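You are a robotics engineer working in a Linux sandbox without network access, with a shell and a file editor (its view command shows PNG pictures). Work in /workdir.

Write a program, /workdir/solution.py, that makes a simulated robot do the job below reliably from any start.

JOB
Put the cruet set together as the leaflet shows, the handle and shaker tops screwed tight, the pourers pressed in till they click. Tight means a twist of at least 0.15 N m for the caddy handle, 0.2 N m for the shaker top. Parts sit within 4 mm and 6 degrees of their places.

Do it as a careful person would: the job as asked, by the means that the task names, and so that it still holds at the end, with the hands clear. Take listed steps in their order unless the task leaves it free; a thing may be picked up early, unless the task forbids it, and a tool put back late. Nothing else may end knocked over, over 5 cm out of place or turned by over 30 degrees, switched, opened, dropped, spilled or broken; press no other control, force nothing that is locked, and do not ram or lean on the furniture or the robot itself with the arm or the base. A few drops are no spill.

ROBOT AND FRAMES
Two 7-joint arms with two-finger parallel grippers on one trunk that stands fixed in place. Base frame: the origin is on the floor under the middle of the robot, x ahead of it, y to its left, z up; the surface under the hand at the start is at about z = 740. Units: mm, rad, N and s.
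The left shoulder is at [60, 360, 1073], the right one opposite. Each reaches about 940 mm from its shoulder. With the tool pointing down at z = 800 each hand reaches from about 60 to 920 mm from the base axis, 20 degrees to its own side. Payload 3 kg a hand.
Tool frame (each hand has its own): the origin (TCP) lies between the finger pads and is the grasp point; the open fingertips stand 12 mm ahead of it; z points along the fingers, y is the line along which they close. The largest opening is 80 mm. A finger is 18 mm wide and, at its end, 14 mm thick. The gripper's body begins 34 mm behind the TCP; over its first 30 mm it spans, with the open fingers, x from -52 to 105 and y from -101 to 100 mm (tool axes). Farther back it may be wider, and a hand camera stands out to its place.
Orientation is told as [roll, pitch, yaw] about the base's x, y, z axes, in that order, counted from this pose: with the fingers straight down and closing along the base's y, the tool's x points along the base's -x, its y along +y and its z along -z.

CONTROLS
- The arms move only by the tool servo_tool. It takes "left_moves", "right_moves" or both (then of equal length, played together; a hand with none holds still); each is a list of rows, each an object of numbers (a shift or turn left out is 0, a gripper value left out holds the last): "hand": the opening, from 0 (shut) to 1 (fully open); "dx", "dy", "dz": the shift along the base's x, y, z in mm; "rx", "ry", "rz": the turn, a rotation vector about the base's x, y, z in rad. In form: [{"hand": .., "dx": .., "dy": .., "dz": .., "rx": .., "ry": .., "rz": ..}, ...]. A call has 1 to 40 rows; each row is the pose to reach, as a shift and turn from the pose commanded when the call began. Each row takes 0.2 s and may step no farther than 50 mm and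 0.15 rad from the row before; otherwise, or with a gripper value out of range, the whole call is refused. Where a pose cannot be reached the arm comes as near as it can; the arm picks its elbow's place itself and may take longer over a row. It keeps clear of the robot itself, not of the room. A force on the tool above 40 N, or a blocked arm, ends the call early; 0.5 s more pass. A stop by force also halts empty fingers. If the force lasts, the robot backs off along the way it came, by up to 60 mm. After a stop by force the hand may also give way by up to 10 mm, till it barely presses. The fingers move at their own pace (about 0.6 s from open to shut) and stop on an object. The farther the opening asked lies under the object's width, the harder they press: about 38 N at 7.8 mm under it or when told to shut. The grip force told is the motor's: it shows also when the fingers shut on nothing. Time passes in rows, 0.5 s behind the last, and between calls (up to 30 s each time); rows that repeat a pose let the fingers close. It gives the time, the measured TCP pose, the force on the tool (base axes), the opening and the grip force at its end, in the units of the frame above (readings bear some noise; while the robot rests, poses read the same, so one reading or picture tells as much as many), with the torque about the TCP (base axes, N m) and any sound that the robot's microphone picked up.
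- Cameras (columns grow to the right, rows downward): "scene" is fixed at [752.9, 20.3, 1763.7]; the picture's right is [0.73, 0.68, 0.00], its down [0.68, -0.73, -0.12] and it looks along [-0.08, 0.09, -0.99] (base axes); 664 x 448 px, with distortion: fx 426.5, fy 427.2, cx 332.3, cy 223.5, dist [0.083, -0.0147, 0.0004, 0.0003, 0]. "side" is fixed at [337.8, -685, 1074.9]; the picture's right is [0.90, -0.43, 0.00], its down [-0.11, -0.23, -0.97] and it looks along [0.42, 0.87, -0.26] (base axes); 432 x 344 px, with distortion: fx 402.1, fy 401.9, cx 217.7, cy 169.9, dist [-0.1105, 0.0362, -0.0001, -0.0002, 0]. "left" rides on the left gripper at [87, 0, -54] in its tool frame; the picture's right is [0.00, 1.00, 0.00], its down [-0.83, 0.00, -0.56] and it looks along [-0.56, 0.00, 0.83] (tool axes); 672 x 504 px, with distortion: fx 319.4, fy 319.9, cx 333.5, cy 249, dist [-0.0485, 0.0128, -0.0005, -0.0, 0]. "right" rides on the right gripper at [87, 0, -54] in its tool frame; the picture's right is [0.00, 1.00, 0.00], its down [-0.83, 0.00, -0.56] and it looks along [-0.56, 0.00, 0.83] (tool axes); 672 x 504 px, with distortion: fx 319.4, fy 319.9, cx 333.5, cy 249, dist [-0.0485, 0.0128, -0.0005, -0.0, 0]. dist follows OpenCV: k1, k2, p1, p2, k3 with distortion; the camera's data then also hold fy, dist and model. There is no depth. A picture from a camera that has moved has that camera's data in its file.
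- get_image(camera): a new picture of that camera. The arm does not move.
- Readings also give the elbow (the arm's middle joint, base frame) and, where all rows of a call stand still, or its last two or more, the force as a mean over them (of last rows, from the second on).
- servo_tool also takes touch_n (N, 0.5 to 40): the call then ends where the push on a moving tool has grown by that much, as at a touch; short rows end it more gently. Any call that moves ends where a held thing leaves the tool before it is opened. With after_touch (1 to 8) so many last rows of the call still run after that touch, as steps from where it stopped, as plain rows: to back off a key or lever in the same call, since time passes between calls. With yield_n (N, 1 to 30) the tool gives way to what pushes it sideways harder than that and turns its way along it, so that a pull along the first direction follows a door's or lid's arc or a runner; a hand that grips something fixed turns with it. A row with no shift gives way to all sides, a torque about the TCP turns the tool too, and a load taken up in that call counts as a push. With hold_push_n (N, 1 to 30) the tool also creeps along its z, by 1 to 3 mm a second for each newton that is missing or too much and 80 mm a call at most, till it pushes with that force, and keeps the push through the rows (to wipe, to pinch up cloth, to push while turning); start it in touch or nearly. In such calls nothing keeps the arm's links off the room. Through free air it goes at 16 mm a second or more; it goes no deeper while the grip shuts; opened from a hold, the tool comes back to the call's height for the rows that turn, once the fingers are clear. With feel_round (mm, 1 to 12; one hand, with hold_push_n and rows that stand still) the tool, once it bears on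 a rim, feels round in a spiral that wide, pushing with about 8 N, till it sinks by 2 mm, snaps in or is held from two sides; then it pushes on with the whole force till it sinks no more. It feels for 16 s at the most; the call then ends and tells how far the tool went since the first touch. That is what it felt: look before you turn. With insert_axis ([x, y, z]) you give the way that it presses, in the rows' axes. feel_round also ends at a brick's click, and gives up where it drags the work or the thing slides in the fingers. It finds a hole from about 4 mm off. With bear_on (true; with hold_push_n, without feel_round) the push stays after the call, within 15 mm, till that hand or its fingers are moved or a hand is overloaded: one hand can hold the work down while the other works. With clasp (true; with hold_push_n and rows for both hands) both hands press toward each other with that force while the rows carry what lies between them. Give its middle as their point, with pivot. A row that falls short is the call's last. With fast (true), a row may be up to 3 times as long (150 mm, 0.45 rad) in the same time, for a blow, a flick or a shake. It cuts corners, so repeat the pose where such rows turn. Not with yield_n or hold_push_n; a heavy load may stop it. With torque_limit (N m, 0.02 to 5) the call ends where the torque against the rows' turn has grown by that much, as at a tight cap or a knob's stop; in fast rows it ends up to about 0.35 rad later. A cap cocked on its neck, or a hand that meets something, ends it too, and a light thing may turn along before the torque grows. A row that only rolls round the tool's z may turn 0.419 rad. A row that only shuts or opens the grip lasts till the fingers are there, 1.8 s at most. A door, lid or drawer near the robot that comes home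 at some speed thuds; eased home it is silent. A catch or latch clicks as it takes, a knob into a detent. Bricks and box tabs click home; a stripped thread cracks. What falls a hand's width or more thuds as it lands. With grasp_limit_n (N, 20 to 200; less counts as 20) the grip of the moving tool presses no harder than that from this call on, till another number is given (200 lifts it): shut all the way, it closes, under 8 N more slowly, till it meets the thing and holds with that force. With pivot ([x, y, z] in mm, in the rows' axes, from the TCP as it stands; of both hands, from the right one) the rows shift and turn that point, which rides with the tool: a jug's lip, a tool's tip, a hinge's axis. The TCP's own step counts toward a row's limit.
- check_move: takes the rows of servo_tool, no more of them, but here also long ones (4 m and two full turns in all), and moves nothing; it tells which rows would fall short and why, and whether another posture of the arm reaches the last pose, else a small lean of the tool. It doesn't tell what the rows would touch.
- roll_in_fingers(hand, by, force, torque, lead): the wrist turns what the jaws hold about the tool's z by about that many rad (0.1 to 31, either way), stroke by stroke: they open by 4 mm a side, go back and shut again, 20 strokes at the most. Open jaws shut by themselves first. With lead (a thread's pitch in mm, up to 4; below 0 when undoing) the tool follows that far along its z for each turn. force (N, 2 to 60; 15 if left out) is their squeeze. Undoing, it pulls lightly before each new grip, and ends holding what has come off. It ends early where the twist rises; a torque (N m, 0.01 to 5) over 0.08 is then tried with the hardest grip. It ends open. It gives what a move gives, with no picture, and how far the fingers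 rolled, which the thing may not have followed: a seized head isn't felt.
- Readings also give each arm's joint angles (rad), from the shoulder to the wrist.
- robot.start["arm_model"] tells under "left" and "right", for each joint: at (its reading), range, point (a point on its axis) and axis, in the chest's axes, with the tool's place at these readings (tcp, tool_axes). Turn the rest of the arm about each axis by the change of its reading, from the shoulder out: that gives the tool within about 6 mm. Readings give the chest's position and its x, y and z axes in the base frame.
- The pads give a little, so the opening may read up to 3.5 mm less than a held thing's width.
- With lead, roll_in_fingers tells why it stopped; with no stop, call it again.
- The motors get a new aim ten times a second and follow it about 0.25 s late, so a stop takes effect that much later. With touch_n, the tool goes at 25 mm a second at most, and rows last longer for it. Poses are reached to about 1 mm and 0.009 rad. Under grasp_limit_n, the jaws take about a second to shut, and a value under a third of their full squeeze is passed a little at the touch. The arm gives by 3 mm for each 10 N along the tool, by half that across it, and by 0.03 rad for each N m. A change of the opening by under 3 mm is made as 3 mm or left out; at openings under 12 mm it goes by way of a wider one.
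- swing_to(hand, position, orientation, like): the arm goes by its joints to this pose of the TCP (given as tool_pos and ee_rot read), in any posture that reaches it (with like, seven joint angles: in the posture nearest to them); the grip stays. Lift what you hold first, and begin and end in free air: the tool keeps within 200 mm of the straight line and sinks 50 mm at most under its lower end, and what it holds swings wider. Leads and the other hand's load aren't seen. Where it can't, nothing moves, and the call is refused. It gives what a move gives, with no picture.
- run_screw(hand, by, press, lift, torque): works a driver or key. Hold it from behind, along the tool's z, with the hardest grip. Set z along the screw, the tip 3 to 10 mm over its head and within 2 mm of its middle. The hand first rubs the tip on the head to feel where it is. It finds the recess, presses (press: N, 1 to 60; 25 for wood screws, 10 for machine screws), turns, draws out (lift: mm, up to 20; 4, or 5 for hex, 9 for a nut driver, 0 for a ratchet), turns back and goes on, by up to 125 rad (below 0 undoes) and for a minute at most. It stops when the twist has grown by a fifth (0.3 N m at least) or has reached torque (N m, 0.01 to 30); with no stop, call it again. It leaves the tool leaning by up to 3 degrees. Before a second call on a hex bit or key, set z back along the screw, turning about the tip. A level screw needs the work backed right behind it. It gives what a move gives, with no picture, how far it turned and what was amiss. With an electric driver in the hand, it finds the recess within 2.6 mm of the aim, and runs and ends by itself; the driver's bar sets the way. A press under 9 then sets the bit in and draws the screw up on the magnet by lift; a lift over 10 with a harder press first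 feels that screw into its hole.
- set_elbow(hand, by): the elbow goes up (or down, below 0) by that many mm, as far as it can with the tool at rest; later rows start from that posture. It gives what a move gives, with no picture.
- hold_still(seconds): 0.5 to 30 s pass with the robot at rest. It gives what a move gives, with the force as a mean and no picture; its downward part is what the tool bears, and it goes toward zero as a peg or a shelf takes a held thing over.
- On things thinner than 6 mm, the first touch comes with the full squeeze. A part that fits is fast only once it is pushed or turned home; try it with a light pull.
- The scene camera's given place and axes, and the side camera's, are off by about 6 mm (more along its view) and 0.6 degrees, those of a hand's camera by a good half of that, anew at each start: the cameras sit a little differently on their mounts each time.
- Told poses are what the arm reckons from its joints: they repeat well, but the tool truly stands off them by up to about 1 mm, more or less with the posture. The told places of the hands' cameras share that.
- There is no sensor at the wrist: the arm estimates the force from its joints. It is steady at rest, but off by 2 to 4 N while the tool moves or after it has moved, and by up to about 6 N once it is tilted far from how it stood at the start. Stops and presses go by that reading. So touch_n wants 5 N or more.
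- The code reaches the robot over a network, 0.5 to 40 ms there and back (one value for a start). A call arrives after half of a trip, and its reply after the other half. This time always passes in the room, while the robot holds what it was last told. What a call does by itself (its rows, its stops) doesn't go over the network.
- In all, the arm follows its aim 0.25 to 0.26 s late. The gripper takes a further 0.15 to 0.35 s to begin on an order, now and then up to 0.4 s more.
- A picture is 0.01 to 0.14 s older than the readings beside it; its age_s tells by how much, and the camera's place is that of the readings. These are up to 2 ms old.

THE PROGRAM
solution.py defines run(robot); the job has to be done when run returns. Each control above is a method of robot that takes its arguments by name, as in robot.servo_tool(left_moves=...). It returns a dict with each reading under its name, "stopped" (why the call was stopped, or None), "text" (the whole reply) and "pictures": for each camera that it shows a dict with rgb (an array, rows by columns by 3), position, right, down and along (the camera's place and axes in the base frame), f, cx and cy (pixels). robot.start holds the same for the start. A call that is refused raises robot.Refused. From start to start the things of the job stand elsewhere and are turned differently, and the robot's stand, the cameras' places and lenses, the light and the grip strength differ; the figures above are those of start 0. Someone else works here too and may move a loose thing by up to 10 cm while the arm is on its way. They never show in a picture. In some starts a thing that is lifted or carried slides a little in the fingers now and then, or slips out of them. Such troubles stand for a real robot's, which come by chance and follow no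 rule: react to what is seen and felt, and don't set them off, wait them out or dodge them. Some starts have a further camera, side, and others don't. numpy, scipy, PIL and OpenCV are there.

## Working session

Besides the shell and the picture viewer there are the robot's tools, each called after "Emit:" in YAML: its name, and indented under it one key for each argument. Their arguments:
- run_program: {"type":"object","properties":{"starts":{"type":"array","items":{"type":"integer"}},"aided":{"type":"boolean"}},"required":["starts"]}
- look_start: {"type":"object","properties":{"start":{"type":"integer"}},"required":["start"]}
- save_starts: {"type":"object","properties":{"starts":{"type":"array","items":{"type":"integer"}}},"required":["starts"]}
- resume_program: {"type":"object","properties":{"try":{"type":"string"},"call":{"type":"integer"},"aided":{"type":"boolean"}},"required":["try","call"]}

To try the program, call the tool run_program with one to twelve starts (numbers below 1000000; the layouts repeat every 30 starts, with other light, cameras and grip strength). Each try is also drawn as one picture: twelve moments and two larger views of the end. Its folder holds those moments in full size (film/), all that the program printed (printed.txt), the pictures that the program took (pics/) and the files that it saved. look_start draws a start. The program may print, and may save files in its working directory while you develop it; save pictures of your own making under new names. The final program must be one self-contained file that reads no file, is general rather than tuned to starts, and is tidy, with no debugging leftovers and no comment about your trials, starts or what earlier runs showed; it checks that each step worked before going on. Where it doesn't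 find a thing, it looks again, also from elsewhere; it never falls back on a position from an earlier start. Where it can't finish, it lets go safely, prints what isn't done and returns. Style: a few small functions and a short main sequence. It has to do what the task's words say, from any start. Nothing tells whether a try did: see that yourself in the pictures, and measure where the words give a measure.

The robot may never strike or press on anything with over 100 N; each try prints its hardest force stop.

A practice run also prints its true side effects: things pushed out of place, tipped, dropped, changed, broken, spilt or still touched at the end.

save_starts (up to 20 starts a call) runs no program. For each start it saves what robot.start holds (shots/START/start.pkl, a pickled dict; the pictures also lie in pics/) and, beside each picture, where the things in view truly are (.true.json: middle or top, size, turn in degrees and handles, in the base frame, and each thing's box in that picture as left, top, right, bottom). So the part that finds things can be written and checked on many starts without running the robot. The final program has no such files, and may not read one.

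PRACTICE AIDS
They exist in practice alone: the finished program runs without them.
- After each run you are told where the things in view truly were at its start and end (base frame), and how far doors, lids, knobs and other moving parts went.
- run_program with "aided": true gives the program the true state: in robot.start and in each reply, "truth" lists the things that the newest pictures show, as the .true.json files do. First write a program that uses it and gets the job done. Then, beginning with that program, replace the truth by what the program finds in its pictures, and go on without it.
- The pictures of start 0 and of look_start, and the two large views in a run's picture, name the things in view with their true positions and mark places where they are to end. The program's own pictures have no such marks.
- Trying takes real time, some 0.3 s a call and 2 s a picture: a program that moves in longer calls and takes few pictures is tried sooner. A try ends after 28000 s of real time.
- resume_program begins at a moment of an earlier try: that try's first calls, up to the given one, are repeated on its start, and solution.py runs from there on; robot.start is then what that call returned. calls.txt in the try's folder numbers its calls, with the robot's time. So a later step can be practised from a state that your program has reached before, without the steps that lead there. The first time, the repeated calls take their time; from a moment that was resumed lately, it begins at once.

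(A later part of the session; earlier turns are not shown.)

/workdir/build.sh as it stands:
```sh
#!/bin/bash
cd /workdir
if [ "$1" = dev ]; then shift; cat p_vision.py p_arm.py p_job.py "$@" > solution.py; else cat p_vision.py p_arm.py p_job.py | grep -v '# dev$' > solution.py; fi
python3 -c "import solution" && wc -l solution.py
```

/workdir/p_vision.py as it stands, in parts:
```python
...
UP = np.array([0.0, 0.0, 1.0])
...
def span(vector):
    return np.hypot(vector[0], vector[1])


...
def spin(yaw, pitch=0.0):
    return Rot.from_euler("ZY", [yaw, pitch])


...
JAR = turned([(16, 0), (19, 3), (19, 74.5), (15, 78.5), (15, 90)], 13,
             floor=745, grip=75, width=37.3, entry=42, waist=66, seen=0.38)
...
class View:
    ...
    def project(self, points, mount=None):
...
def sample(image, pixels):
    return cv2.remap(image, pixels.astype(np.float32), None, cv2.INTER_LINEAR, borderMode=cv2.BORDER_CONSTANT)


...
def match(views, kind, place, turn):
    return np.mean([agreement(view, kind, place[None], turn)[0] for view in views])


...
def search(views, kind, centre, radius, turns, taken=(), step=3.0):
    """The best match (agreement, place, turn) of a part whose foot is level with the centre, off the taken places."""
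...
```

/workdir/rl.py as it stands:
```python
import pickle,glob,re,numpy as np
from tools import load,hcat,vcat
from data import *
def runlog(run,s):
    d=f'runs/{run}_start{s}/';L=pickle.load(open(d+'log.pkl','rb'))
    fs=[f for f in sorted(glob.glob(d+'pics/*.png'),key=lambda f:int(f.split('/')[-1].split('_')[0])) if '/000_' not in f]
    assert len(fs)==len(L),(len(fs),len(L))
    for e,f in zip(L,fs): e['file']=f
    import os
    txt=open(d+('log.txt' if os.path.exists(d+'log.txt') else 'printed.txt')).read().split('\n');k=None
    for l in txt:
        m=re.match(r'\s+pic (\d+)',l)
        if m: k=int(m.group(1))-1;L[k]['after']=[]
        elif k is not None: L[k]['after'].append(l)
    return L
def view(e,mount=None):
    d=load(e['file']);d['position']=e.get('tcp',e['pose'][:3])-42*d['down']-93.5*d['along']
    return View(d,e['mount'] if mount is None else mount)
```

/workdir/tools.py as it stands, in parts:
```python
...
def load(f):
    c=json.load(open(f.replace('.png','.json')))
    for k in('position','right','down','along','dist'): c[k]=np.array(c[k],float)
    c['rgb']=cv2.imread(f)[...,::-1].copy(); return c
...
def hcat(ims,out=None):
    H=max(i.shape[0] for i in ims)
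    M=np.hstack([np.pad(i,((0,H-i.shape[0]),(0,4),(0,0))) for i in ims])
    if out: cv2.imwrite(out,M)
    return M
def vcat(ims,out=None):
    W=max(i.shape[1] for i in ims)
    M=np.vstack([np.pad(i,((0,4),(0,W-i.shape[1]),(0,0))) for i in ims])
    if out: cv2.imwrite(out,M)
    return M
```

```bash
cd /workdir; python3 t12.py 030 3 5 26 11 | cut -c1-60,230-520; sed -n 222,250p runs/030_start5/log.txt | cut -c1-180;  python3 mkdrops.py "{13:{'second jar':(6,-0.6),'top of the first jar':(5,0.6)},27:{'first jar':(5,-0.6),'handle':(7,0)},7:{'vinegar bottle':(5,0.6),'pourer of the vinegar bottle':(7,0)},24:{'first jar':(7,0),'second jar':(9,0),'oil bottle':(7,0),'top of the second jar':(5,0)},2:{'handle':(11,0),'top of the first jar':(3,0),'vinegar bottle':(9,0),'pourer of the oil bottle':(11,0)},20:{'handle':(3,0),'second jar':(4,0.5),'pourer of the oil bottle':(3,0)}}"; ./build.sh dev hooks.py drops.py
```

```text
3 handle:
3 handle: 0(0) [9N 172]172(0) [9N 172]343(0) [9N 172]514(0) -2) [12N 1]2167(-3) [12N 1]2168(-4) [12N 28]2172(12) [12N 28]2173(1)
3 top of the first j: 0(0) [9N 62]56(7) [9N 62]115(3) [9N 62[22N 28]540(27)
3 top of the second : 0(0) 179(48) [9N 63]241(1) [9N 63]300(
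5 handle: 0(0) [9N 171]171(1) [9N 172]343(0) [9N 172]514(0) 9(4) [9N 6]2169(2) [12N 0]2170(-1) [12N 1]2171(-3) [12N 28]2172(8) [12N 28]2173(8)
5 top of the first j: 0(0) [9N 62]56(7) [9N 63]117(2) [9N 63
5 top of the second : 0(0) 180(82) [9N 63]240(2) [9N 62]302(
26 handle: 0(0) [9N 172]169(2) [9N 172]341(0) [9N 172]513(0)60(2) [9N 17]2161(0) [12N 2]2165(-4) [12N 2]2165(-5) [12N 28]2167(5) [12N 28]2168(5)
26 top of the first j: 0(0) [9N 63]57(6) [9N 63]117(3) [9N 6
26 top of the second : 0(0) 181(102) [9N 63]241(3) [9N 63]30
11 handle: 0(0) [9N 172]172(0) [9N 172]344(0) [9N 172]516(0)(-1) [9N 1]2170(-2) [9N 5]2171(2) [12N 2]2171(-1) [12N 2]2173(0) [12N 28]2174(7) [12N 28]2175(8)
11 top of the first j: 0(0) [9N 63]58(5) [9N 62]120(1) [9N 6
11 top of the second : 0(0) 264(-2) [9N 62]321(6) [9N 62]383
   measure handle 0.71 [341.56  62.84 798.82] [0.16 0.24 0.35] [0. 0. 0.]
     T handle err [-0.22  0.78  0.82] true [342.0, 62.0, 857.0] yaw 118.0 tilt 0
   stop 486.6 [342.    62.6  905.    -0.     0.01   0.48] [0.3 0.9 0. ] stopped in row 6 (left hand): the torque grew by the amount asked; the commanded pose is now the measured on
   stroke 486.6 9 0.11 0.35 [342.    62.6  905.    -0.     0.01   0.48] [0.3 0.9 0. ] [ 0.07  0.13 -0.04]
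   pic 61 left 488.6
   measure handle 0.72 [342.13  63.09 798.67] [ 0.13  0.49 -0.15] [0. 0. 0.]
     T handle err [0.35 0.03 0.67] true [342.0, 63.0, 857.0] yaw 116.0 tilt 0
   stop 489.7 [341.7   62.4  906.2   -0.     0.     0.58] [-0.2  0.1 -0.4] stopped in row 1 (left hand): the force on the tool passed its limit at 40 N (the readings are from after
   stop 490.4 [341.8   62.5  906.2   -0.     0.     0.58] [-0.4  0.8  0.4] stopped in row 1 (left hand): the held thing left the tool; the commanded pose is now the measured one []
   stop 492.0 [341.7   62.6  906.2   -0.     0.     0.58] [-0.4  0.3 -0.1] stopped in row 6 (left hand): the torque grew by the amount asked; the commanded pose is now the measured
   stroke 492.0 12 0.0 0.3 [341.7   62.6  906.2   -0.     0.     0.58] [-0.4  0.3 -0.1] [-0.02 -0.01 -0.02]
   pic 62 left 494.4
   measure handle 0.7 [341.86  63.1  798.64] [ 0.16  0.5  -0.03] [0. 0. 0.]
     T handle err [0.08 0.03 0.64] true [342.0, 63.0, 857.0] yaw 116.0 tilt 0
   stop 497.3 [341.5   62.8  906.2   -0.     0.     0.57] [-0.2  0.9  1.2] stopped in row 6 (left hand): the torque grew by the amount asked; the commanded pose is now the measured
   stroke 497.3 12 0.01 0.3 [341.5   62.8  906.2   -0.     0.     0.57] [-0.2  0.9  1.2] [ 0.13  0.06 -0.01]
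   pic 63 left 499.3
   measure handle 0.72 [341.8   63.46 798.71] [0.3  0.66 0.07] [0. 0. 0.]
     T handle err [0.01 0.4  0.71] true [342.0, 63.0, 857.0] yaw 118.0 tilt 0
   stroke 502.6 12 0.48 0.9 [343.5  62.7 905.9  -0.   -0.    0.1] [ 3.  -2.8  6.2] [0.1  0.07 0.17]
   pic 64 left 506.4
   measure handle 0.69 [345.47  62.8  799.09] [2.07 0.2  0.38] [0. 0. 0.]
     T handle err [-0.31  0.74  1.09] true [346.0, 62.0, 857.0] yaw 109.0 tilt 0
   stroke 511.0 12 0.48 0.9 [345.8  62.4 904.2   0.   -0.    0.1] [-2.1  1.9 10.6] [-0.06  0.11  0.4 ]
   pic 65 left 516.6
   pic 66 left 520.0
   search [(0.78, 347.0, 63.0, 790.0), (0.54, 344.0, 65.0, 789.0), (0.45, 345.0, 64.0, 789.0), (0.44, 345.0, 65.0, 788.0)]
 caddy 0.78 [346.71  63.46 789.69] [ -0.01  -0.51 -73.02]
   seat handle 0.65 [ 0.8  -0.53  0.24] [  0.     0.   -73.02] True True
1109 solution.py
```

Emit:
run_program:
  starts: [13,27,7,24,2,20]
  aided: true

```text
start 13: the program ran to its end; ended at 2228 s after 1504 calls; force stops 0; side effects: none; picture: runs/031_start13/film.png
truly, at the start (base frame, mm): caddy base middle [575.0, 9.0, 774.0], turned 33.0 degrees; gallery plate middle [600.0, 293.0, 759.0], turned -83.0 degrees; oil bottle middle [726.0, -181.0, 806.0], turned 90.0 degrees; vinegar bottle middle [725.0, -281.0, 806.0], turned 90.0 degrees; shaker jar middle [651.0, -181.0, 790.0], turned 90.0 degrees; shaker jar middle [650.0, -281.0, 790.0], turned 90.0 degrees; caddy handle middle [718.0, 199.0, 804.0], turned 97.0 degrees; pourer middle [702.0, 350.0, 775.0], turned 97.0 degrees; pourer middle [710.0, 275.0, 775.0], turned 97.0 degrees; shaker top middle [580.0, -180.0, 754.0], turned 90.0 degrees; shaker top middle [579.0, -280.0, 754.0], turned 90.0 degrees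; grey caddy tray middle [627.0, 271.0, 750.0], turned -83.0 degrees; grey bottle tray middle [653.0, -231.0, 747.0], turned -90.0 degrees; cruet leaflet middle [919.0, 40.0, 873.0], turned -91.0 degrees
truly, at the end (base frame, mm): caddy base middle [407.0, -2.0, 774.0], turned 46.0 degrees; gallery plate middle [407.0, -2.0, 794.0], turned -44.0 degrees; oil bottle middle [726.0, -181.0, 806.0], turned 90.0 degrees; vinegar bottle middle [725.0, -281.0, 806.0], turned 90.0 degrees; shaker jar middle [462.0, -2.0, 801.0], turned 122.0 degrees; shaker jar middle [351.0, -3.0, 801.0], turned -86.0 degrees; caddy handle middle [407.0, -2.0, 857.0], turned 115.0 degrees; pourer middle [702.0, 350.0, 775.0], turned 97.0 degrees; pourer middle [710.0, 275.0, 775.0], turned 97.0 degrees; shaker top middle [390.0, -279.0, 749.0], turned 50.0 degrees; shaker top middle [579.0, -280.0, 754.0], turned 90.0 degrees; grey caddy tray middle [627.0, 271.0, 750.0], turned -83.0 degrees; grey bottle tray middle [653.0, -231.0, 747.0], turned -90.0 degrees
Trouble: the second jar slipped in the fingers
Trouble: the right hand met something
Trouble: the second jar does not lie as it was laid
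Trouble: the right hand fell short
Trouble: the top of the first jar slipped in the fingers
Trouble: the top of the first jar does not go into its place
Trouble: the top of the first jar is not where it was
Trouble: the top of the first jar does not go into its place
Trouble: the top of the first jar does not go into its place
Trouble: the top of the first jar does not go into its place
Trouble: the top of the first jar does not go into its place
Trouble: the top of the first jar does not go into its place
Trouble: the top of the first jar does not go into its place
Trouble: the top of the first jar does not go into its place
Not done: top of the first jar, top of the second jar, oil bottle, vinegar bottle, pourer of the oil bottle, pourer of the vinegar bottle

start 27: the program ran to its end; ended at 1900 s after 722 calls; force stops 0; side effects: none; picture: runs/031_start27/film.png
truly, at the start (base frame, mm): caddy base middle [801.0, 126.0, 774.0], turned 108.0 degrees; gallery plate middle [753.0, 406.0, 759.0], turned -90.0 degrees; oil bottle middle [852.0, -56.0, 806.0], turned 92.0 degrees; vinegar bottle middle [855.0, -156.0, 806.0], turned 92.0 degrees; shaker jar middle [777.0, -58.0, 790.0], turned 92.0 degrees; shaker jar middle [780.0, -158.0, 790.0], turned 92.0 degrees; caddy handle middle [861.0, 300.0, 804.0], turned 90.0 degrees; pourer middle [861.0, 452.0, 775.0], turned 90.0 degrees; pourer middle [861.0, 377.0, 775.0], turned 90.0 degrees; shaker top middle [706.0, -60.0, 754.0], turned 92.0 degrees; shaker top middle [709.0, -160.0, 754.0], turned 92.0 degrees; grey bottle tray middle [781.0, -108.0, 747.0], turned -88.0 degrees; grey caddy tray middle [778.0, 381.0, 750.0], turned -90.0 degrees
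truly, at the end (base frame, mm): caddy base middle [536.0, -2.0, 774.0], turned 126.0 degrees; gallery plate middle [536.0, -2.0, 794.0], turned -54.0 degrees; oil bottle middle [852.0, -56.0, 806.0], turned 92.0 degrees; vinegar bottle middle [855.0, -156.0, 806.0], turned 92.0 degrees; shaker jar middle [652.0, -41.0, 769.0], turned 109.0 degrees; shaker jar middle [780.0, -158.0, 790.0], turned 92.0 degrees; caddy handle middle [536.0, -2.0, 857.0], turned 135.0 degrees; pourer middle [861.0, 452.0, 775.0], turned 90.0 degrees; pourer middle [861.0, 377.0, 775.0], turned 90.0 degrees; shaker top middle [705.0, -66.0, 754.0], turned 91.0 degrees; shaker top middle [709.0, -160.0, 754.0], turned 92.0 degrees
Trouble: the handle slipped in the fingers
Trouble: the first jar slipped in the fingers
Trouble: the first jar is not where it was
Trouble: the first jar is not to be seen
Trouble: the first jar is not where it was
Trouble: the first jar is not to be seen
Trouble: the first jar is not to be seen
Trouble: the first jar is not to be seen
Trouble: the first jar is not to be seen
Trouble: the first jar is not to be seen
Trouble: the first jar is not to be seen
Not done: first jar, second jar, top of the first jar, top of the second jar, oil bottle, vinegar bottle, pourer of the oil bottle, pourer of the vinegar bottle

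start 7: the program ran to its end; ended at 1653 s after 1047 calls; force stops 0; side effects: none; picture: runs/031_start7/film.png
truly, at the start (base frame, mm): caddy base middle [693.0, 115.0, 774.0], turned 3.0 degrees; gallery plate middle [701.0, 394.0, 759.0], turned -84.0 degrees; oil bottle middle [814.0, -52.0, 806.0], turned 95.0 degrees; vinegar bottle middle [823.0, -152.0, 806.0], turned 95.0 degrees; shaker jar middle [739.0, -59.0, 790.0], turned 95.0 degrees; shaker jar middle [749.0, -159.0, 790.0], turned 95.0 degrees; caddy handle middle [818.0, 298.0, 804.0], turned 96.0 degrees; pourer middle [804.0, 450.0, 775.0], turned 96.0 degrees; pourer middle [812.0, 375.0, 775.0], turned 96.0 degrees; shaker top middle [669.0, -66.0, 754.0], turned 95.0 degrees; shaker top middle [678.0, -166.0, 754.0], turned 95.0 degrees; grey bottle tray middle [746.0, -109.0, 747.0], turned -85.0 degrees; grey caddy tray middle [728.0, 372.0, 750.0], turned -84.0 degrees; tea towel middle [890.0, -399.0, 763.0], its own corners [[1023.0, -312.0, 762.0], [1006.0, -396.0, 741.0], [793.0, -436.0, 741.0], [913.0, -372.0, 785.0]], 24% lying open
truly, at the end (base frame, mm): caddy base middle [494.0, 3.0, 774.0], turned 44.0 degrees; gallery plate middle [494.0, 3.0, 794.0], turned -46.0 degrees; oil bottle middle [495.0, 59.0, 817.0], turned 50.0 degrees; vinegar bottle middle [493.0, -52.0, 817.0], turned 102.0 degrees; shaker jar middle [549.0, 3.0, 801.0], turned 15.0 degrees; shaker jar middle [439.0, 4.0, 801.0], turned -130.0 degrees; caddy handle middle [494.0, 3.0, 857.0], turned 114.0 degrees; pourer middle [493.0, -52.0, 892.0], turned 38.0 degrees; pourer middle [495.0, 59.0, 892.0], turned 78.0 degrees; shaker top middle [549.0, 3.0, 844.0],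 turned -163.0 degrees; shaker top middle [439.0, 4.0, 844.0], turned 52.0 degrees
Trouble: the base is not where it was
Trouble: the vinegar bottle slipped in the fingers
Trouble: the pourer of the vinegar bottle slipped in the fingers
The cruet set is assembled.

start 24: the program ran to its end; ended at 1625 s after 1021 calls; force stops 0; side effects: none; picture: runs/031_start24/film.png
truly, at the start (base frame, mm): caddy base middle [673.0, -58.0, 774.0], turned 103.0 degrees; gallery plate middle [710.0, 190.0, 759.0], turned -90.0 degrees; oil bottle middle [821.0, -279.0, 806.0], turned 82.0 degrees; vinegar bottle middle [808.0, -378.0, 806.0], turned 82.0 degrees; shaker jar middle [747.0, -269.0, 790.0], turned 82.0 degrees; shaker jar middle [734.0, -368.0, 790.0], turned 82.0 degrees; caddy handle middle [817.0, 83.0, 804.0], turned 90.0 degrees; pourer middle [818.0, 235.0, 775.0], turned 90.0 degrees; pourer middle [818.0, 160.0, 775.0], turned 90.0 degrees; shaker top middle [677.0, -259.0, 754.0], turned 82.0 degrees; shaker top middle [663.0, -358.0, 754.0], turned 82.0 degrees; grey bottle tray middle [742.0, -318.0, 747.0], turned -98.0 degrees; grey caddy tray middle [735.0, 165.0, 750.0], turned -90.0 degrees
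truly, at the end (base frame, mm): caddy base middle [495.0, 2.0, 774.0], turned 118.0 degrees; gallery plate middle [495.0, 2.0, 794.0], turned -62.0 degrees; oil bottle middle [511.0, 55.0, 817.0], turned 126.0 degrees; vinegar bottle middle [478.0, -51.0, 817.0], turned -55.0 degrees; shaker jar middle [547.0, -14.0, 801.0], turned 32.0 degrees; shaker jar middle [442.0, 19.0, 801.0], turned -103.0 degrees; caddy handle middle [495.0, 2.0, 857.0], turned 100.0 degrees; pourer middle [478.0, -51.0, 892.0], turned 113.0 degrees; pourer middle [511.0, 55.0, 892.0], turned 90.0 degrees; shaker top middle [547.0, -14.0, 844.0], turned -152.0 degrees; shaker top middle [442.0, 19.0, 844.0], turned 36.0 degrees
Trouble: the first jar slipped in the fingers
Trouble: the second jar slipped in the fingers
Trouble: the top of the second jar slipped in the fingers
Trouble: the top of the second jar is not where it was
Trouble: the oil bottle slipped in the fingers
The cruet set is assembled.

start 2: the program ran to its end; ended at 1921 s after 1339 calls; force stops 0; side effects: none; picture: runs/031_start2/film.png
truly, at the start (base frame, mm): caddy base middle [692.0, -34.0, 774.0], turned -3.0 degrees; gallery plate middle [696.0, 220.0, 759.0], turned -75.0 degrees; oil bottle middle [809.0, -216.0, 806.0], turned 85.0 degrees; vinegar bottle middle [800.0, -316.0, 806.0], turned 85.0 degrees; shaker jar middle [734.0, -210.0, 790.0], turned 85.0 degrees; shaker jar middle [725.0, -309.0, 790.0], turned 85.0 degrees; caddy handle middle [826.0, 143.0, 804.0], turned 105.0 degrees; pourer middle [789.0, 290.0, 775.0], turned 105.0 degrees; pourer middle [808.0, 218.0, 775.0], turned 105.0 degrees; shaker top middle [663.0, -204.0, 754.0], turned 85.0 degrees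; shaker top middle [655.0, -303.0, 754.0], turned 85.0 degrees; grey bottle tray middle [732.0, -260.0, 747.0], turned -95.0 degrees; grey caddy tray middle [726.0, 202.0, 750.0], turned -75.0 degrees
truly, at the end (base frame, mm): caddy base middle [482.0, 0.0, 774.0], turned -57.0 degrees; gallery plate middle [481.0, 0.0, 794.0], turned -57.0 degrees; oil bottle middle [809.0, -216.0, 806.0], turned 85.0 degrees; vinegar bottle middle [800.0, -316.0, 806.0], turned 85.0 degrees; shaker jar middle [535.0, -11.0, 801.0], turned 104.0 degrees; shaker jar middle [427.0, 12.0, 801.0], turned -75.0 degrees; caddy handle middle [482.0, 0.0, 857.0], turned 162.0 degrees; pourer middle [789.0, 290.0, 775.0], turned 105.0 degrees; pourer middle [808.0, 218.0, 775.0], turned 105.0 degrees; shaker top middle [468.0, -271.0, 749.0], turned -105.0 degrees; shaker top middle [655.0, -303.0, 754.0], turned 85.0 degrees
Trouble: the handle slipped in the fingers
Trouble: the top of the first jar slipped in the fingers
Trouble: the top of the first jar does not go into its place
Trouble: the top of the first jar does not go into its place
Trouble: the top of the first jar does not go into its place
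Trouble: the top of the first jar does not go into its place
Trouble: the top of the first jar does not go into its place
Trouble: the top of the first jar does not go into its place
Trouble: the top of the first jar does not go into its place
Trouble: the top of the first jar does not go into its place
Trouble: the top of the first jar slipped in the fingers
Not done: top of the first jar, top of the second jar, oil bottle, vinegar bottle, pourer of the oil bottle, pourer of the vinegar bottle

start 20: the program ran to its end; ended at 600 s after 355 calls; force stops 0; side effects: none; picture: runs/031_start20/film.png
truly, at the start (base frame, mm): caddy base middle [669.0, 89.0, 774.0], turned 167.0 degrees; gallery plate middle [703.0, 374.0, 759.0], turned -85.0 degrees; oil bottle middle [808.0, -105.0, 806.0], turned 90.0 degrees; vinegar bottle middle [808.0, -205.0, 806.0], turned 90.0 degrees; shaker jar middle [733.0, -105.0, 790.0], turned 90.0 degrees; shaker jar middle [733.0, -205.0, 790.0], turned 90.0 degrees; caddy handle middle [819.0, 277.0, 804.0], turned 95.0 degrees; pourer middle [807.0, 428.0, 775.0], turned 95.0 degrees; pourer middle [813.0, 353.0, 775.0], turned 95.0 degrees; shaker top middle [662.0, -105.0, 754.0], turned 90.0 degrees; shaker top middle [662.0, -205.0, 754.0], turned 90.0 degrees; grey caddy tray middle [730.0, 351.0, 750.0], turned -85.0 degrees
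truly, at the end (base frame, mm): caddy base middle [481.0, 1.0, 774.0], turned 135.0 degrees; gallery plate middle [481.0, 0.0, 794.0], turned -44.0 degrees; oil bottle middle [808.0, -105.0, 806.0], turned 90.0 degrees; vinegar bottle middle [808.0, -205.0, 806.0], turned 90.0 degrees; shaker jar middle [733.0, -105.0, 790.0], turned 90.0 degrees; shaker jar middle [733.0, -205.0, 790.0], turned 90.0 degrees; caddy handle middle [799.0, 317.0, 758.0], turned 178.0 degrees; pourer middle [827.0, 430.0, 775.0], turned 96.0 degrees; pourer middle [836.0, 355.0, 775.0], turned 109.0 degrees; shaker top middle [662.0, -105.0, 754.0], turned 90.0 degrees; shaker top middle [662.0, -205.0, 754.0], turned 90.0 degrees
Trouble: the handle slipped in the fingers
Trouble: the left hand met something
Trouble: the left hand met something
Trouble: the left hand met something
Trouble: the left hand met something
Trouble: the left hand met something
Trouble: the left hand met something
Trouble: the left hand met something
Trouble: the left hand met something
Trouble: the left hand met something
Not done: handle, first jar, second jar, top of the first jar, top of the second jar, oil bottle, vinegar bottle, pourer of the oil bottle, pourer of the vinegar bottle
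```

```bash
cd /workdir; for s in 20 2; do echo "#### $s"; grep -n -E "TROUBLE|DROP|miss|sighted (handle|top of the first jar) (1|7)|grasp |T .*(handle|top of the first).*tilt [1-9]|set_down" runs/031_start$s/log.txt | awk '/DROP/{f=1} f' | cut -c1-150 | head -44; done
```

```text
#### 20
160:DROP handle [783.   246.   875.4    0.     0.     0.14]
161:TROUBLE the handle slipped in the fingers
169:     T handle err [  5.3  -69.08  96.4 ] true [778.0, 315.0, 758.0] yaw 177.0 tilt 87
180: sighted handle 130 0.58 [784.65 257.46 754.63] [-0.1   1.    0.02]
181:     T handle err [ 1.03  1.17 -2.18] true [778.0, 315.0, 758.0] yaw 177.0 tilt 87
184:     T handle err [ 0.06 -0.4  -2.88] true [778.0, 315.0, 758.0] yaw 177.0 tilt 87
187:     T handle err [ 0.32 -0.08 -0.26] true [778.0, 315.0, 758.0] yaw 177.0 tilt 87
189:   miss [774.3  361.7  784.7   -0.     0.     1.66] [773.6  361.65 756.77   0.     0.     1.67] ['left_joint angles: [-0.019, 0.892, 0.019, 1.471,
190:TROUBLE the left hand met something
198:     T handle err [-1.68 -0.08 -0.26] true [780.0, 315.0, 758.0] yaw 177.0 tilt 87
211: sighted handle 130 0.57 [785.93 255.62 754.52] [-0.08  1.    0.02]
212:     T handle err [ 1.26 -0.58 -2.31] true [780.0, 315.0, 758.0] yaw 177.0 tilt 87
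215:     T handle err [ 0.12 -0.36 -2.46] true [780.0, 315.0, 758.0] yaw 177.0 tilt 87
218:     T handle err [ 0.1  -0.13  0.02] true [780.0, 315.0, 758.0] yaw 177.0 tilt 87
220:   miss [778.4  336.4  773.1   -0.01  -0.     1.65] [777.96 336.75 756.13   0.     0.     1.65] ['left_joint angles: [-0.003, 0.927, 0.045, 1.443,
221:TROUBLE the left hand met something
229:     T handle err [-4.9  -1.13  0.02] true [785.0, 316.0, 758.0] yaw 177.0 tilt 87
242: sighted handle 130 0.57 [791.29 257.13 754.87] [-0.08  1.    0.02]
243:     T handle err [ 1.29 -0.09 -2.23] true [785.0, 316.0, 758.0] yaw 177.0 tilt 87
246:     T handle err [ 0.46 -1.16 -2.84] true [785.0, 316.0, 758.0] yaw 177.0 tilt 87
249:     T handle err [ 0.37 -1.05 -0.45] true [785.0, 316.0, 758.0] yaw 177.0 tilt 87
251:   miss [779.7  371.4  773.2   -0.01  -0.     1.65] [779.39 371.6  756.65   0.     0.     1.66] ['left_joint angles: [-0.065, 0.932, 0.061, 1.433,
252:TROUBLE the left hand met something
260:     T handle err [ 0.37 -1.05 -0.45] true [785.0, 316.0, 758.0] yaw 177.0 tilt 87
273: sighted handle 130 0.57 [791.65 256.7  754.16] [-0.07  1.   -0.01]
274:     T handle err [ 2.56 -0.45 -4.45] true [785.0, 316.0, 758.0] yaw 177.0 tilt 87
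277:     T handle err [ 0.5  -0.53 -3.17] true [785.0, 316.0, 758.0] yaw 177.0 tilt 87
280:     T handle err [ 0.6  -0.5  -0.77] true [785.0, 316.0, 758.0] yaw 177.0 tilt 87
282:   miss [781.2  362.5  784.2   -0.01   0.01   1.64] [780.83 362.24 754.5    0.     0.     1.64] ['left_joint angles: [-0.105, 0.913, 0.126, 1.443,
283:TROUBLE the left hand met something
291:     T handle err [-4.4   0.5  -0.77] true [790.0, 315.0, 758.0] yaw 177.0 tilt 87
304: sighted handle 130 0.56 [796.45 256.4  754.39] [-0.08  1.    0.  ]
305:     T handle err [ 1.77  0.22 -3.41] true [790.0, 315.0, 758.0] yaw 177.0 tilt 87
308:     T handle err [-0.36 -0.09 -3.13] true [790.0, 315.0, 758.0] yaw 177.0 tilt 87
311:     T handle err [-0.12  0.75 -1.61] true [790.0, 315.0, 758.0] yaw 177.0 tilt 87
313:   miss [787.3  337.7  773.5    0.     0.     1.65] [787.64 337.63 754.66   0.     0.     1.65] ['left_joint angles: [-0.133, 0.976, 0.211, 1.37, 
314:TROUBLE the left hand met something
322:     T handle err [-4.12 -0.25 -1.61] true [794.0, 316.0, 758.0] yaw 178.0 tilt 87
335: sighted handle 130 0.57 [800.68 257.37 754.02] [-0.09  1.    0.02]
336:     T handle err [ 1.49  0.14 -2.9 ] true [794.0, 316.0, 758.0] yaw 178.0 tilt 87
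339:     T handle err [ 0.21 -0.63 -1.17] true [794.0, 316.0, 758.0] yaw 178.0 tilt 87
342:     T handle err [ 0.32 -0.66  0.62] true [794.0, 316.0, 758.0] yaw 178.0 tilt 87
344:   miss [788.9  372.2  773.7    0.    -0.     1.66] [788.4  371.91 756.15   0.     0.     1.66] ['left_joint angles: [-0.035, 0.963, 0.024, 1.368,
345:TROUBLE the left hand met something
#### 2
160:DROP handle [604.9   53.3  874.4    0.    -0.13   0.83]
161:TROUBLE the handle slipped in the fingers
184: sighted handle 130 0.31 [600.63  59.51 740.  ] [0. 0. 1.]
199: sighted handle 130 0.68 [604.49  53.77 740.  ] [0. 0. 1.]
210: grasp handle 295.8 [605.   54.1 846.6   0.   -0.    0. ] 28.8 42.9
217: set_down handle 316.9 True [0.35 0.08 0.34]
330: grasp first jar 577.5 [ 734.5 -209.1  820.5   -0.     0.     0. ] 37.1 42.9
337: set_down first jar 609.1 True [ 0.38 -0.07  0.5 ]
370: grasp second jar 644.2 [ 725.8 -308.8  819.6   -0.    -0.    -0. ] 37.4 42.8
377: set_down second jar 692.5 True [-0.63  0.38  0.09]
409: grasp top of the first jar 736.0 [ 663.8  -202.9   760.3     0.01    0.      0.  ] 36.7 43.2
411:DROP top of the first jar [ 631.   -166.9   783.5     0.     -0.      0.07]
412:TROUBLE the top of the first jar slipped in the fingers
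421:     T top of the first jar err [-40.4    4.11  57.9 ] true [672.0, -171.0, 754.0] yaw 81.0 tilt 180
430: sighted top of the first jar 130 0.66 [ 673.78 -169.49  745.  ] [0. 0. 1.]
431:     T top of the first jar err [1.78 1.51 0.  ] true [672.0, -171.0, 754.0] yaw 81.0 tilt 180
434:     T top of the first jar err [0.9  0.79 0.  ] true [672.0, -171.0, 754.0] yaw 81.0 tilt 180
437:     T top of the first jar err [2.8  1.06 0.  ] true [672.0, -171.0, 754.0] yaw 81.0 tilt 180
441:     T top of the first jar err [2.86 1.06 0.  ] true [672.0, -171.0, 754.0] yaw 81.0 tilt 180
442: grasp top of the first jar 791.6 [ 675.2 -171.   767.9   -0.     0.     0. ] 36.4 42.9
446:     T top of the first jar err [2.29 1.3  0.73] true [533.0, -12.0, 862.0] yaw 99.0 tilt 180
449: set_down top of the first jar 816.1 True [0.36 0.95 7.33]
452:     T top of the first jar err [3.13 2.04 0.58] true [532.0, -12.0, 857.0] yaw 99.0 tilt 180
455: set_down top of the first jar 821.5 True [-0.1   0.34  7.18]
458:     T top of the first jar err [2.76 1.43 0.2 ] true [532.0, -11.0, 858.0] yaw 98.0 tilt 180
461: set_down top of the first jar 826.9 True [ 0.28 -0.88  7.4 ]
464:     T top of the first jar err [2.49 1.07 0.03] true [533.0, -12.0, 857.0] yaw 98.0 tilt 180
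467: set_down top of the first jar 832.3 True [0.68 0.45 7.03]
470:     T top of the first jar err [ 3.18  1.51 -0.41] true [533.0, -11.0, 858.0] yaw 98.0 tilt 180
473: set_down top of the first jar 837.7 True [-0.61  0.62  6.89]
476:     T top of the first jar err [2.93 1.28 0.34] true [531.0, -11.0, 858.0] yaw 98.0 tilt 180
479: set_down top of the first jar 843.1 True [ 1.48 -0.49  7.04]
482:     T top of the first jar err [ 2.96  1.26 -0.39] true [533.0, -12.0, 858.0] yaw 98.0 tilt 180
485: set_down top of the first jar 848.5 True [0.56 1.27 6.82]
488:     T top of the first jar err [ 3.95  2.12 -0.5 ] true [531.0, -11.0, 858.0] yaw 98.0 tilt 179
491: set_down top of the first jar 853.9 True [-0.28 -1.19  6.6 ]
494:     T top of the first jar err [ 3.93  1.64 -0.37] true [531.0, -13.0, 858.0] yaw 98.0 tilt 179
497: set_down top of the first jar 859.3 True [2.34 0.91 6.74]
498:TROUBLE the top of the first jar does not go into its place
509:     T top of the first jar err [ 3.45  1.61 28.45] true [462.0, -281.0, 749.0] yaw 98.0 tilt 180
518: sighted top of the first jar 130 0.73 [ 461.45 -280.75  745.  ] [0. 0. 1.]
519:     T top of the first jar err [-0.55  0.25  5.  ] true [462.0, -281.0, 749.0] yaw 98.0 tilt 180
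522:     T top of the first jar err [-0.97  0.44  5.  ] true [462.0, -281.0, 749.0] yaw 98.0 tilt 180
525:     T top of the first jar err [-1.19  0.37  5.  ] true [462.0, -281.0, 749.0] yaw 98.0 tilt 180
```

```bash
cd /workdir; cat > t25.py <<'E'
from rl import *
import sys
def crop(e,c,size=90,out=400):
    v=view(e);p=v.project(np.array(c,float));r=int(size*v.data['f']/np.linalg.norm(v.eye-c))
    M=np.float32([[-out/2/r,0,out/2+p[0]*out/2/r],[0,-out/2/r,out/2+p[1]*out/2/r]])
    return cv2.warpAffine(np.clip(v.data['rgb'][...,::-1]*1.3,0,255).astype(np.uint8),M,(out,out),flags=cv2.INTER_CUBIC)
if __name__=='__main__':
    def after(run,s,key,n=0):
        L=runlog(run,s);k=[i for i,e in enumerate(L) if any('DROP' in l and key in l for l in e['after'])][0];return L,k
    L,k=after('031',20,'handle');a=[crop(L[k+j],[799,317,758],110) for j in (3,4,5)]
    L,k=after('031',27,'jar');b=[crop(L[k+j],[652,-41,769],90) for j in (3,4,6)]
    cv2.imwrite('v/a.png',vcat([hcat(a),hcat(b)]))
E
python3 t25.py
```

```text
(no output)
```

View /workdir/v/a.png

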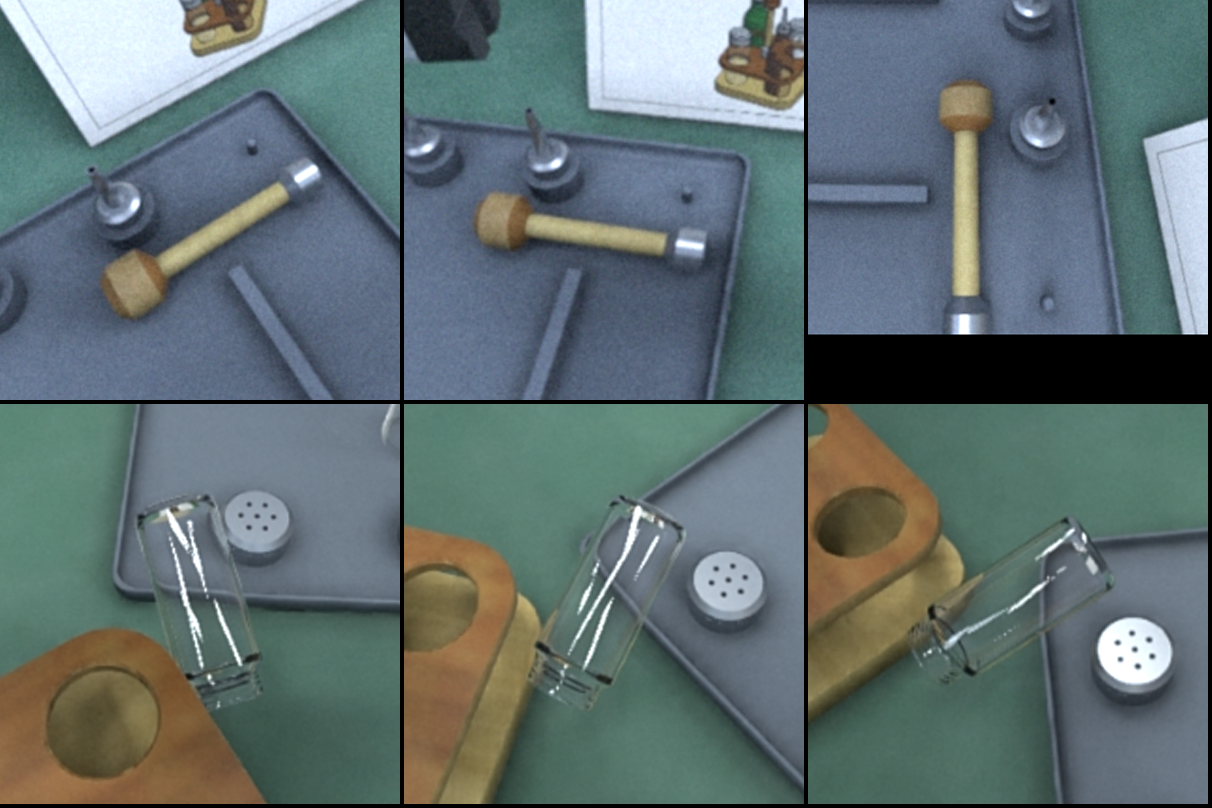

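```bash
cd /workdir; cat > t26.py <<'E'
from t25 import *
out=[]
for s in (2,13):
    L=runlog('031',s)
    for k,e in enumerate(L):
        T=[t for t in e['truth'] if t['name']=='shaker top' and t.get('tilt',0)>170 and t['centre'][2]<770]
        if T and any('sighted top of the first jar 1' in l for l in e['after']): out.append(crop(e,T[0]['centre'],35,240))
print(len(out))
cv2.imwrite('v/a.png',vcat([hcat(out[:4]),hcat(out[-4:])]))
E
python3 t26.py
python3 - <<'E'
import json,glob,numpy as np
for s in range(30):
    T={}
    for f in glob.glob(f'shots/{s}/pics/000_*.true.json'):
        t=json.load(open(f));t=t if isinstance(t,list) else t['things']
        for x in t: T.setdefault(x['name'],[]).append(x)
    spot=min(t['centre'][0] for t in T['shaker top'])-180
    o=[]
    for n,y in(('grey caddy tray',280),('grey bottle tray',-280)):
        if n not in T: o.append('-');continue
        t=T[n][0];a=np.radians(t['yaw']);R=np.array([[np.cos(a),-np.sin(a)],[np.sin(a),np.cos(a)]]);h=np.array(t['size'][:2])/2
        q=np.abs(R.T@(np.array([spot,y])-t['centre'][:2]))-h
        o.append(round(np.linalg.norm(np.maximum(q,0))))
    print(s,round(spot),o,end=' | ')
E
```

```text
18
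0 448 [132, 137] | 1 477 ['-', '-'] | 2 475 [110, 139] | 3 389 [123, 139] | 4 424 [146, 139] | 5 393 [130, 141] | 6 480 [140, 140] | 7 489 [132, 159] | 8 403 [119, 138] | 9 434 ['-', 134] | 10 428 ['-', 153] | 11 528 ['-', 162] | 12 487 [133, 142] | 13 399 [110, 139] | 14 483 [131, 143] | 15 500 [119, 139] | 16 493 [121, 144] | 17 429 [141, 136] | 18 394 [107, 151] | 19 487 [121, 146] | 20 482 [138, '-'] | 21 475 [138, 141] | 22 438 [134, 140] | 23 426 [141, 139] | 24 483 [137, 147] | 25 447 [123, 143] | 26 387 [135, 135] | 27 526 [137, 154] | 28 381 [135, 138] | 29 387 [130, 137] | 
```

View /workdir/v/a.png

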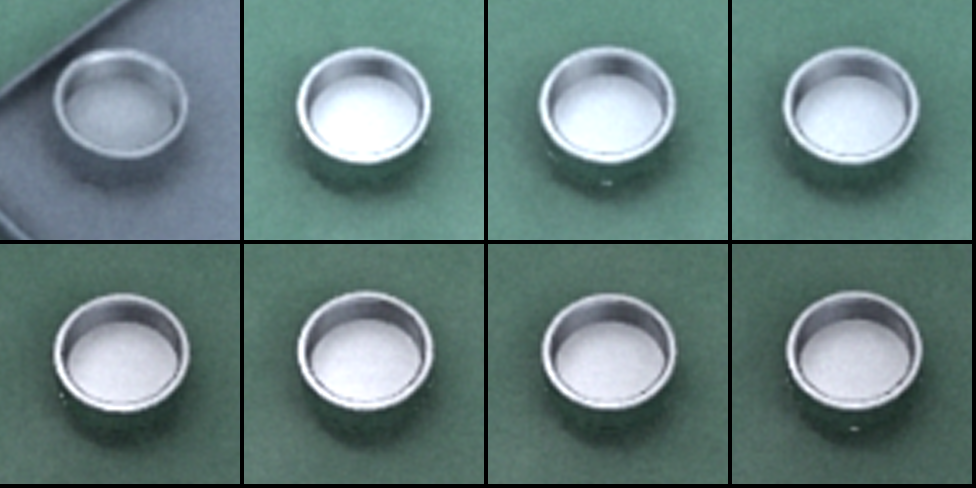

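```bash
cd /workdir; cat > t27.py <<'E'
from rl import *
import p_vision as V, collections
V.log=lambda *a:0
R=collections.defaultdict(list)
def holes(views,place):
    spots=place+[(x,y,18) for x in range(-6,7) for y in range(-6,7)]
    b=[sample(v.rgb,v.project(spots[None]))[0].sum(1) for v in views]
    return np.mean([1-x.min()/np.median(x) for x in b])
def tex(views,place):
    spots=place+[(x,y,18) for x in range(-6,7) for y in range(-6,7)]
    return np.mean([np.linalg.norm(sample(v.grain,v.project(spots[None])),axis=2).mean() for v in views])
for d in sorted(glob.glob('runs/02[3689]_start*')+glob.glob('runs/03[01]_start*')):
    run,s=d[5:8],d.split('start')[1]
    try: L=runlog(run,s)
    except Exception: continue
    for k,e in enumerate(L):
        for l in e['after']:
            m=re.match(r' sighted (top.*?) (\d+) (\S+) \[(.*?)\] \[(.*?)\]',l)
            if not m or m.group(2)=='300' or float(m.group(3))<.5: continue
            pl=np.array(m.group(4).split(),float);ax=np.array(m.group(5).split(),float)
            T=[t for t in e['truth'] if t['name']=='shaker top' and span(np.array(t['centre'])-pl)<6]
            if ax[2]<.7 or not T: continue
            if span(e['pose'][:3]-pl)>110: continue
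            vs=[view(L[k-1]),view(e)]
            R[round(T[0].get('tilt',0)/90)].append((holes(vs,pl),tex(vs,pl),d))
for k,r in R.items():
    print(k,len(r))
    for j in (0,1):
        x=np.sort([a[j] for a in r]);print('  ',x[:8],'..',np.median(x).round(2),x[-8:])
L=runlog('031',27)
for k,e in enumerate(L):
    ls=[l for l in e['after'] if 'sighted first jar 130' in l]
    if k>80 and k<104 and ls and span(e['pose'][:3]-[652,-41,0])<130:
        vs=[view(L[k-1]),view(e)]
        Q=[[spin(y,np.pi/2) for y in ys] for ys in np.arange(64).reshape(4,16)*np.pi/32]
        out=[]
        for z in (761,771):
            f=max((search(vs,JAR,np.array([652,-41,z],float),60,q) for q in Q),key=lambda f:f[0]);out.append((z,round(f[0],2),(f[1]+f[2].apply(45*UP)).round(),f[2].apply(UP).round(2)))
        print(k,ls[0][22:28],out)
print([t for t in L[90]['truth'] if t['name']=='shaker jar'])
E
python3 t27.py; grep -n -E "TROUBLE|DROP|miss " runs/031_start13/log.txt | cut -c1-330 | head -12
```

```text
0 432
   [0.22 0.23 0.24 0.25 0.26 0.26 0.26 0.26] .. 0.49 [0.67 0.67 0.67 0.68 0.68 0.69 0.71 0.71]
   [0.5  0.5  0.5  0.5  0.51 0.51 0.51 0.51] .. 0.59 [0.65 0.65 0.65 0.65 0.65 0.65 0.66 0.66]
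2 29
   [0.25 0.3  0.3  0.33 0.36 0.37 0.37 0.37] .. 0.39 [0.43 0.43 0.43 0.44 0.44 0.45 0.46 0.46]
   [0.4  0.5  0.69 0.7  0.71 0.71 0.73 0.73] .. 0.78 [0.85 0.85 0.85 0.85 0.85 0.85 0.86 0.87]
83  0.31  [(761, 0.29, array([697., -46., 757.]), array([ 0.26, -0.96, -0.04])), (771, 0.31, array([692., -56., 769.]), array([-0.33,  0.94, -0.04]))]
85  0.33  [(761, 0.28, array([613., -13., 759.]), array([ 0.69, -0.72, -0.02])), (771, 0.27, array([653., -41., 767.]), array([-0.89, -0.45, -0.03]))]
87  0.34  [(761, 0.33, array([664., -36., 760.]), array([ 0.93,  0.37, -0.01])), (771, 0.31, array([663., -36., 768.]), array([ 0.9 ,  0.43, -0.01]))]
89  0.28  [(761, 0.26, array([695., -41., 760.]), array([ 0.17, -0.99, -0.02])), (771, 0.26, array([680., -35., 768.]), array([ 0.02,  1.  , -0.04]))]
96  0.31  [(761, 0.3, array([692., -42., 759.]), array([-0.31,  0.95, -0.02])), (771, 0.25, array([658., -42., 771.]), array([0.88, 0.47, 0.01]))]
98  0.32  [(761, 0.32, array([694., -54., 759.]), array([-0.38,  0.92, -0.05])), (771, 0.29, array([652., -41., 767.]), array([-0.9 , -0.42, -0.1 ]))]
100  0.35  [(761, 0.37, array([693., -40., 758.]), array([-0.31,  0.95, -0.05])), (771, 0.36, array([700., -45., 761.]), array([ 0.09, -0.99, -0.14]))]
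102  0.31  [(761, 0.34, array([665., -36., 765.]), array([0.93, 0.35, 0.06])), (771, 0.35, array([653., -40., 767.]), array([-0.88, -0.48, -0.04]))]
[{'name': 'shaker jar', 'centre': [652.0, -41.0, 769.0], 'size': [38.0, 38.0, 90.0], 'yaw': 109.0, 'tilt': 110, 'foot_top_z': [734.0, 805.0]}, {'name': 'shaker jar', 'centre': [780.0, -158.0, 790.0], 'size': [38.0, 38.0, 90.0], 'yaw': 92.0, 'tilt': 0, 'foot_top_z': [745.0, 835.0]}]
320:DROP second jar [ 546.   -224.1   845.7     0.01    0.      1.18]
321:TROUBLE the second jar slipped in the fingers
352:   miss [ 505.9  -102.2   806.2     0.02   -0.      0.44] [ 504.11 -101.87  763.5     0.      0.      0.44] ['right_joint angles: [0.075, 0.436, 0.401, 2.328, -0.351, 0.426, 0.323]']
353:TROUBLE the right hand met something
403:TROUBLE the second jar does not lie as it was laid
456:   miss [ 381.6  -285.2   975.1    -0.02   -0.62    1.23] [ 355.02 -274.36  906.      0.      0.     -0.16] ['right_joint angles: [-2.824, 0.665, 2.855, 3.033, 0.721, 0.59, -1.735]', 'right hand out of reach, approached as far as the arm can: row 7 (row 7: joint 1, 3, 4 at its end (1 is at the shoulder); short by 4.0 mm and 
457:   miss [ 382.6  -285.2   974.3    -0.02   -0.61    1.22] [ 355.02 -274.36  906.      0.      0.     -0.16] ['right_joint angles: [-2.82, 0.66, 2.857, 3.033, 0.723, 0.578, -1.719]', 'right hand out of reach, approached as far as the arm can: row 1 (row 1: joint 1, 3, 4 at its end (1 is at the shoulder); short by 6.0 mm and 0
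459:TROUBLE the right hand fell short
528:DROP top of the first jar [ 514.   -112.2   818.7     0.01   -0.      0.3 ]
529:TROUBLE the top of the first jar slipped in the fingers
620:TROUBLE the top of the first jar does not go into its place
648:TROUBLE the top of the first jar is not where it was
```

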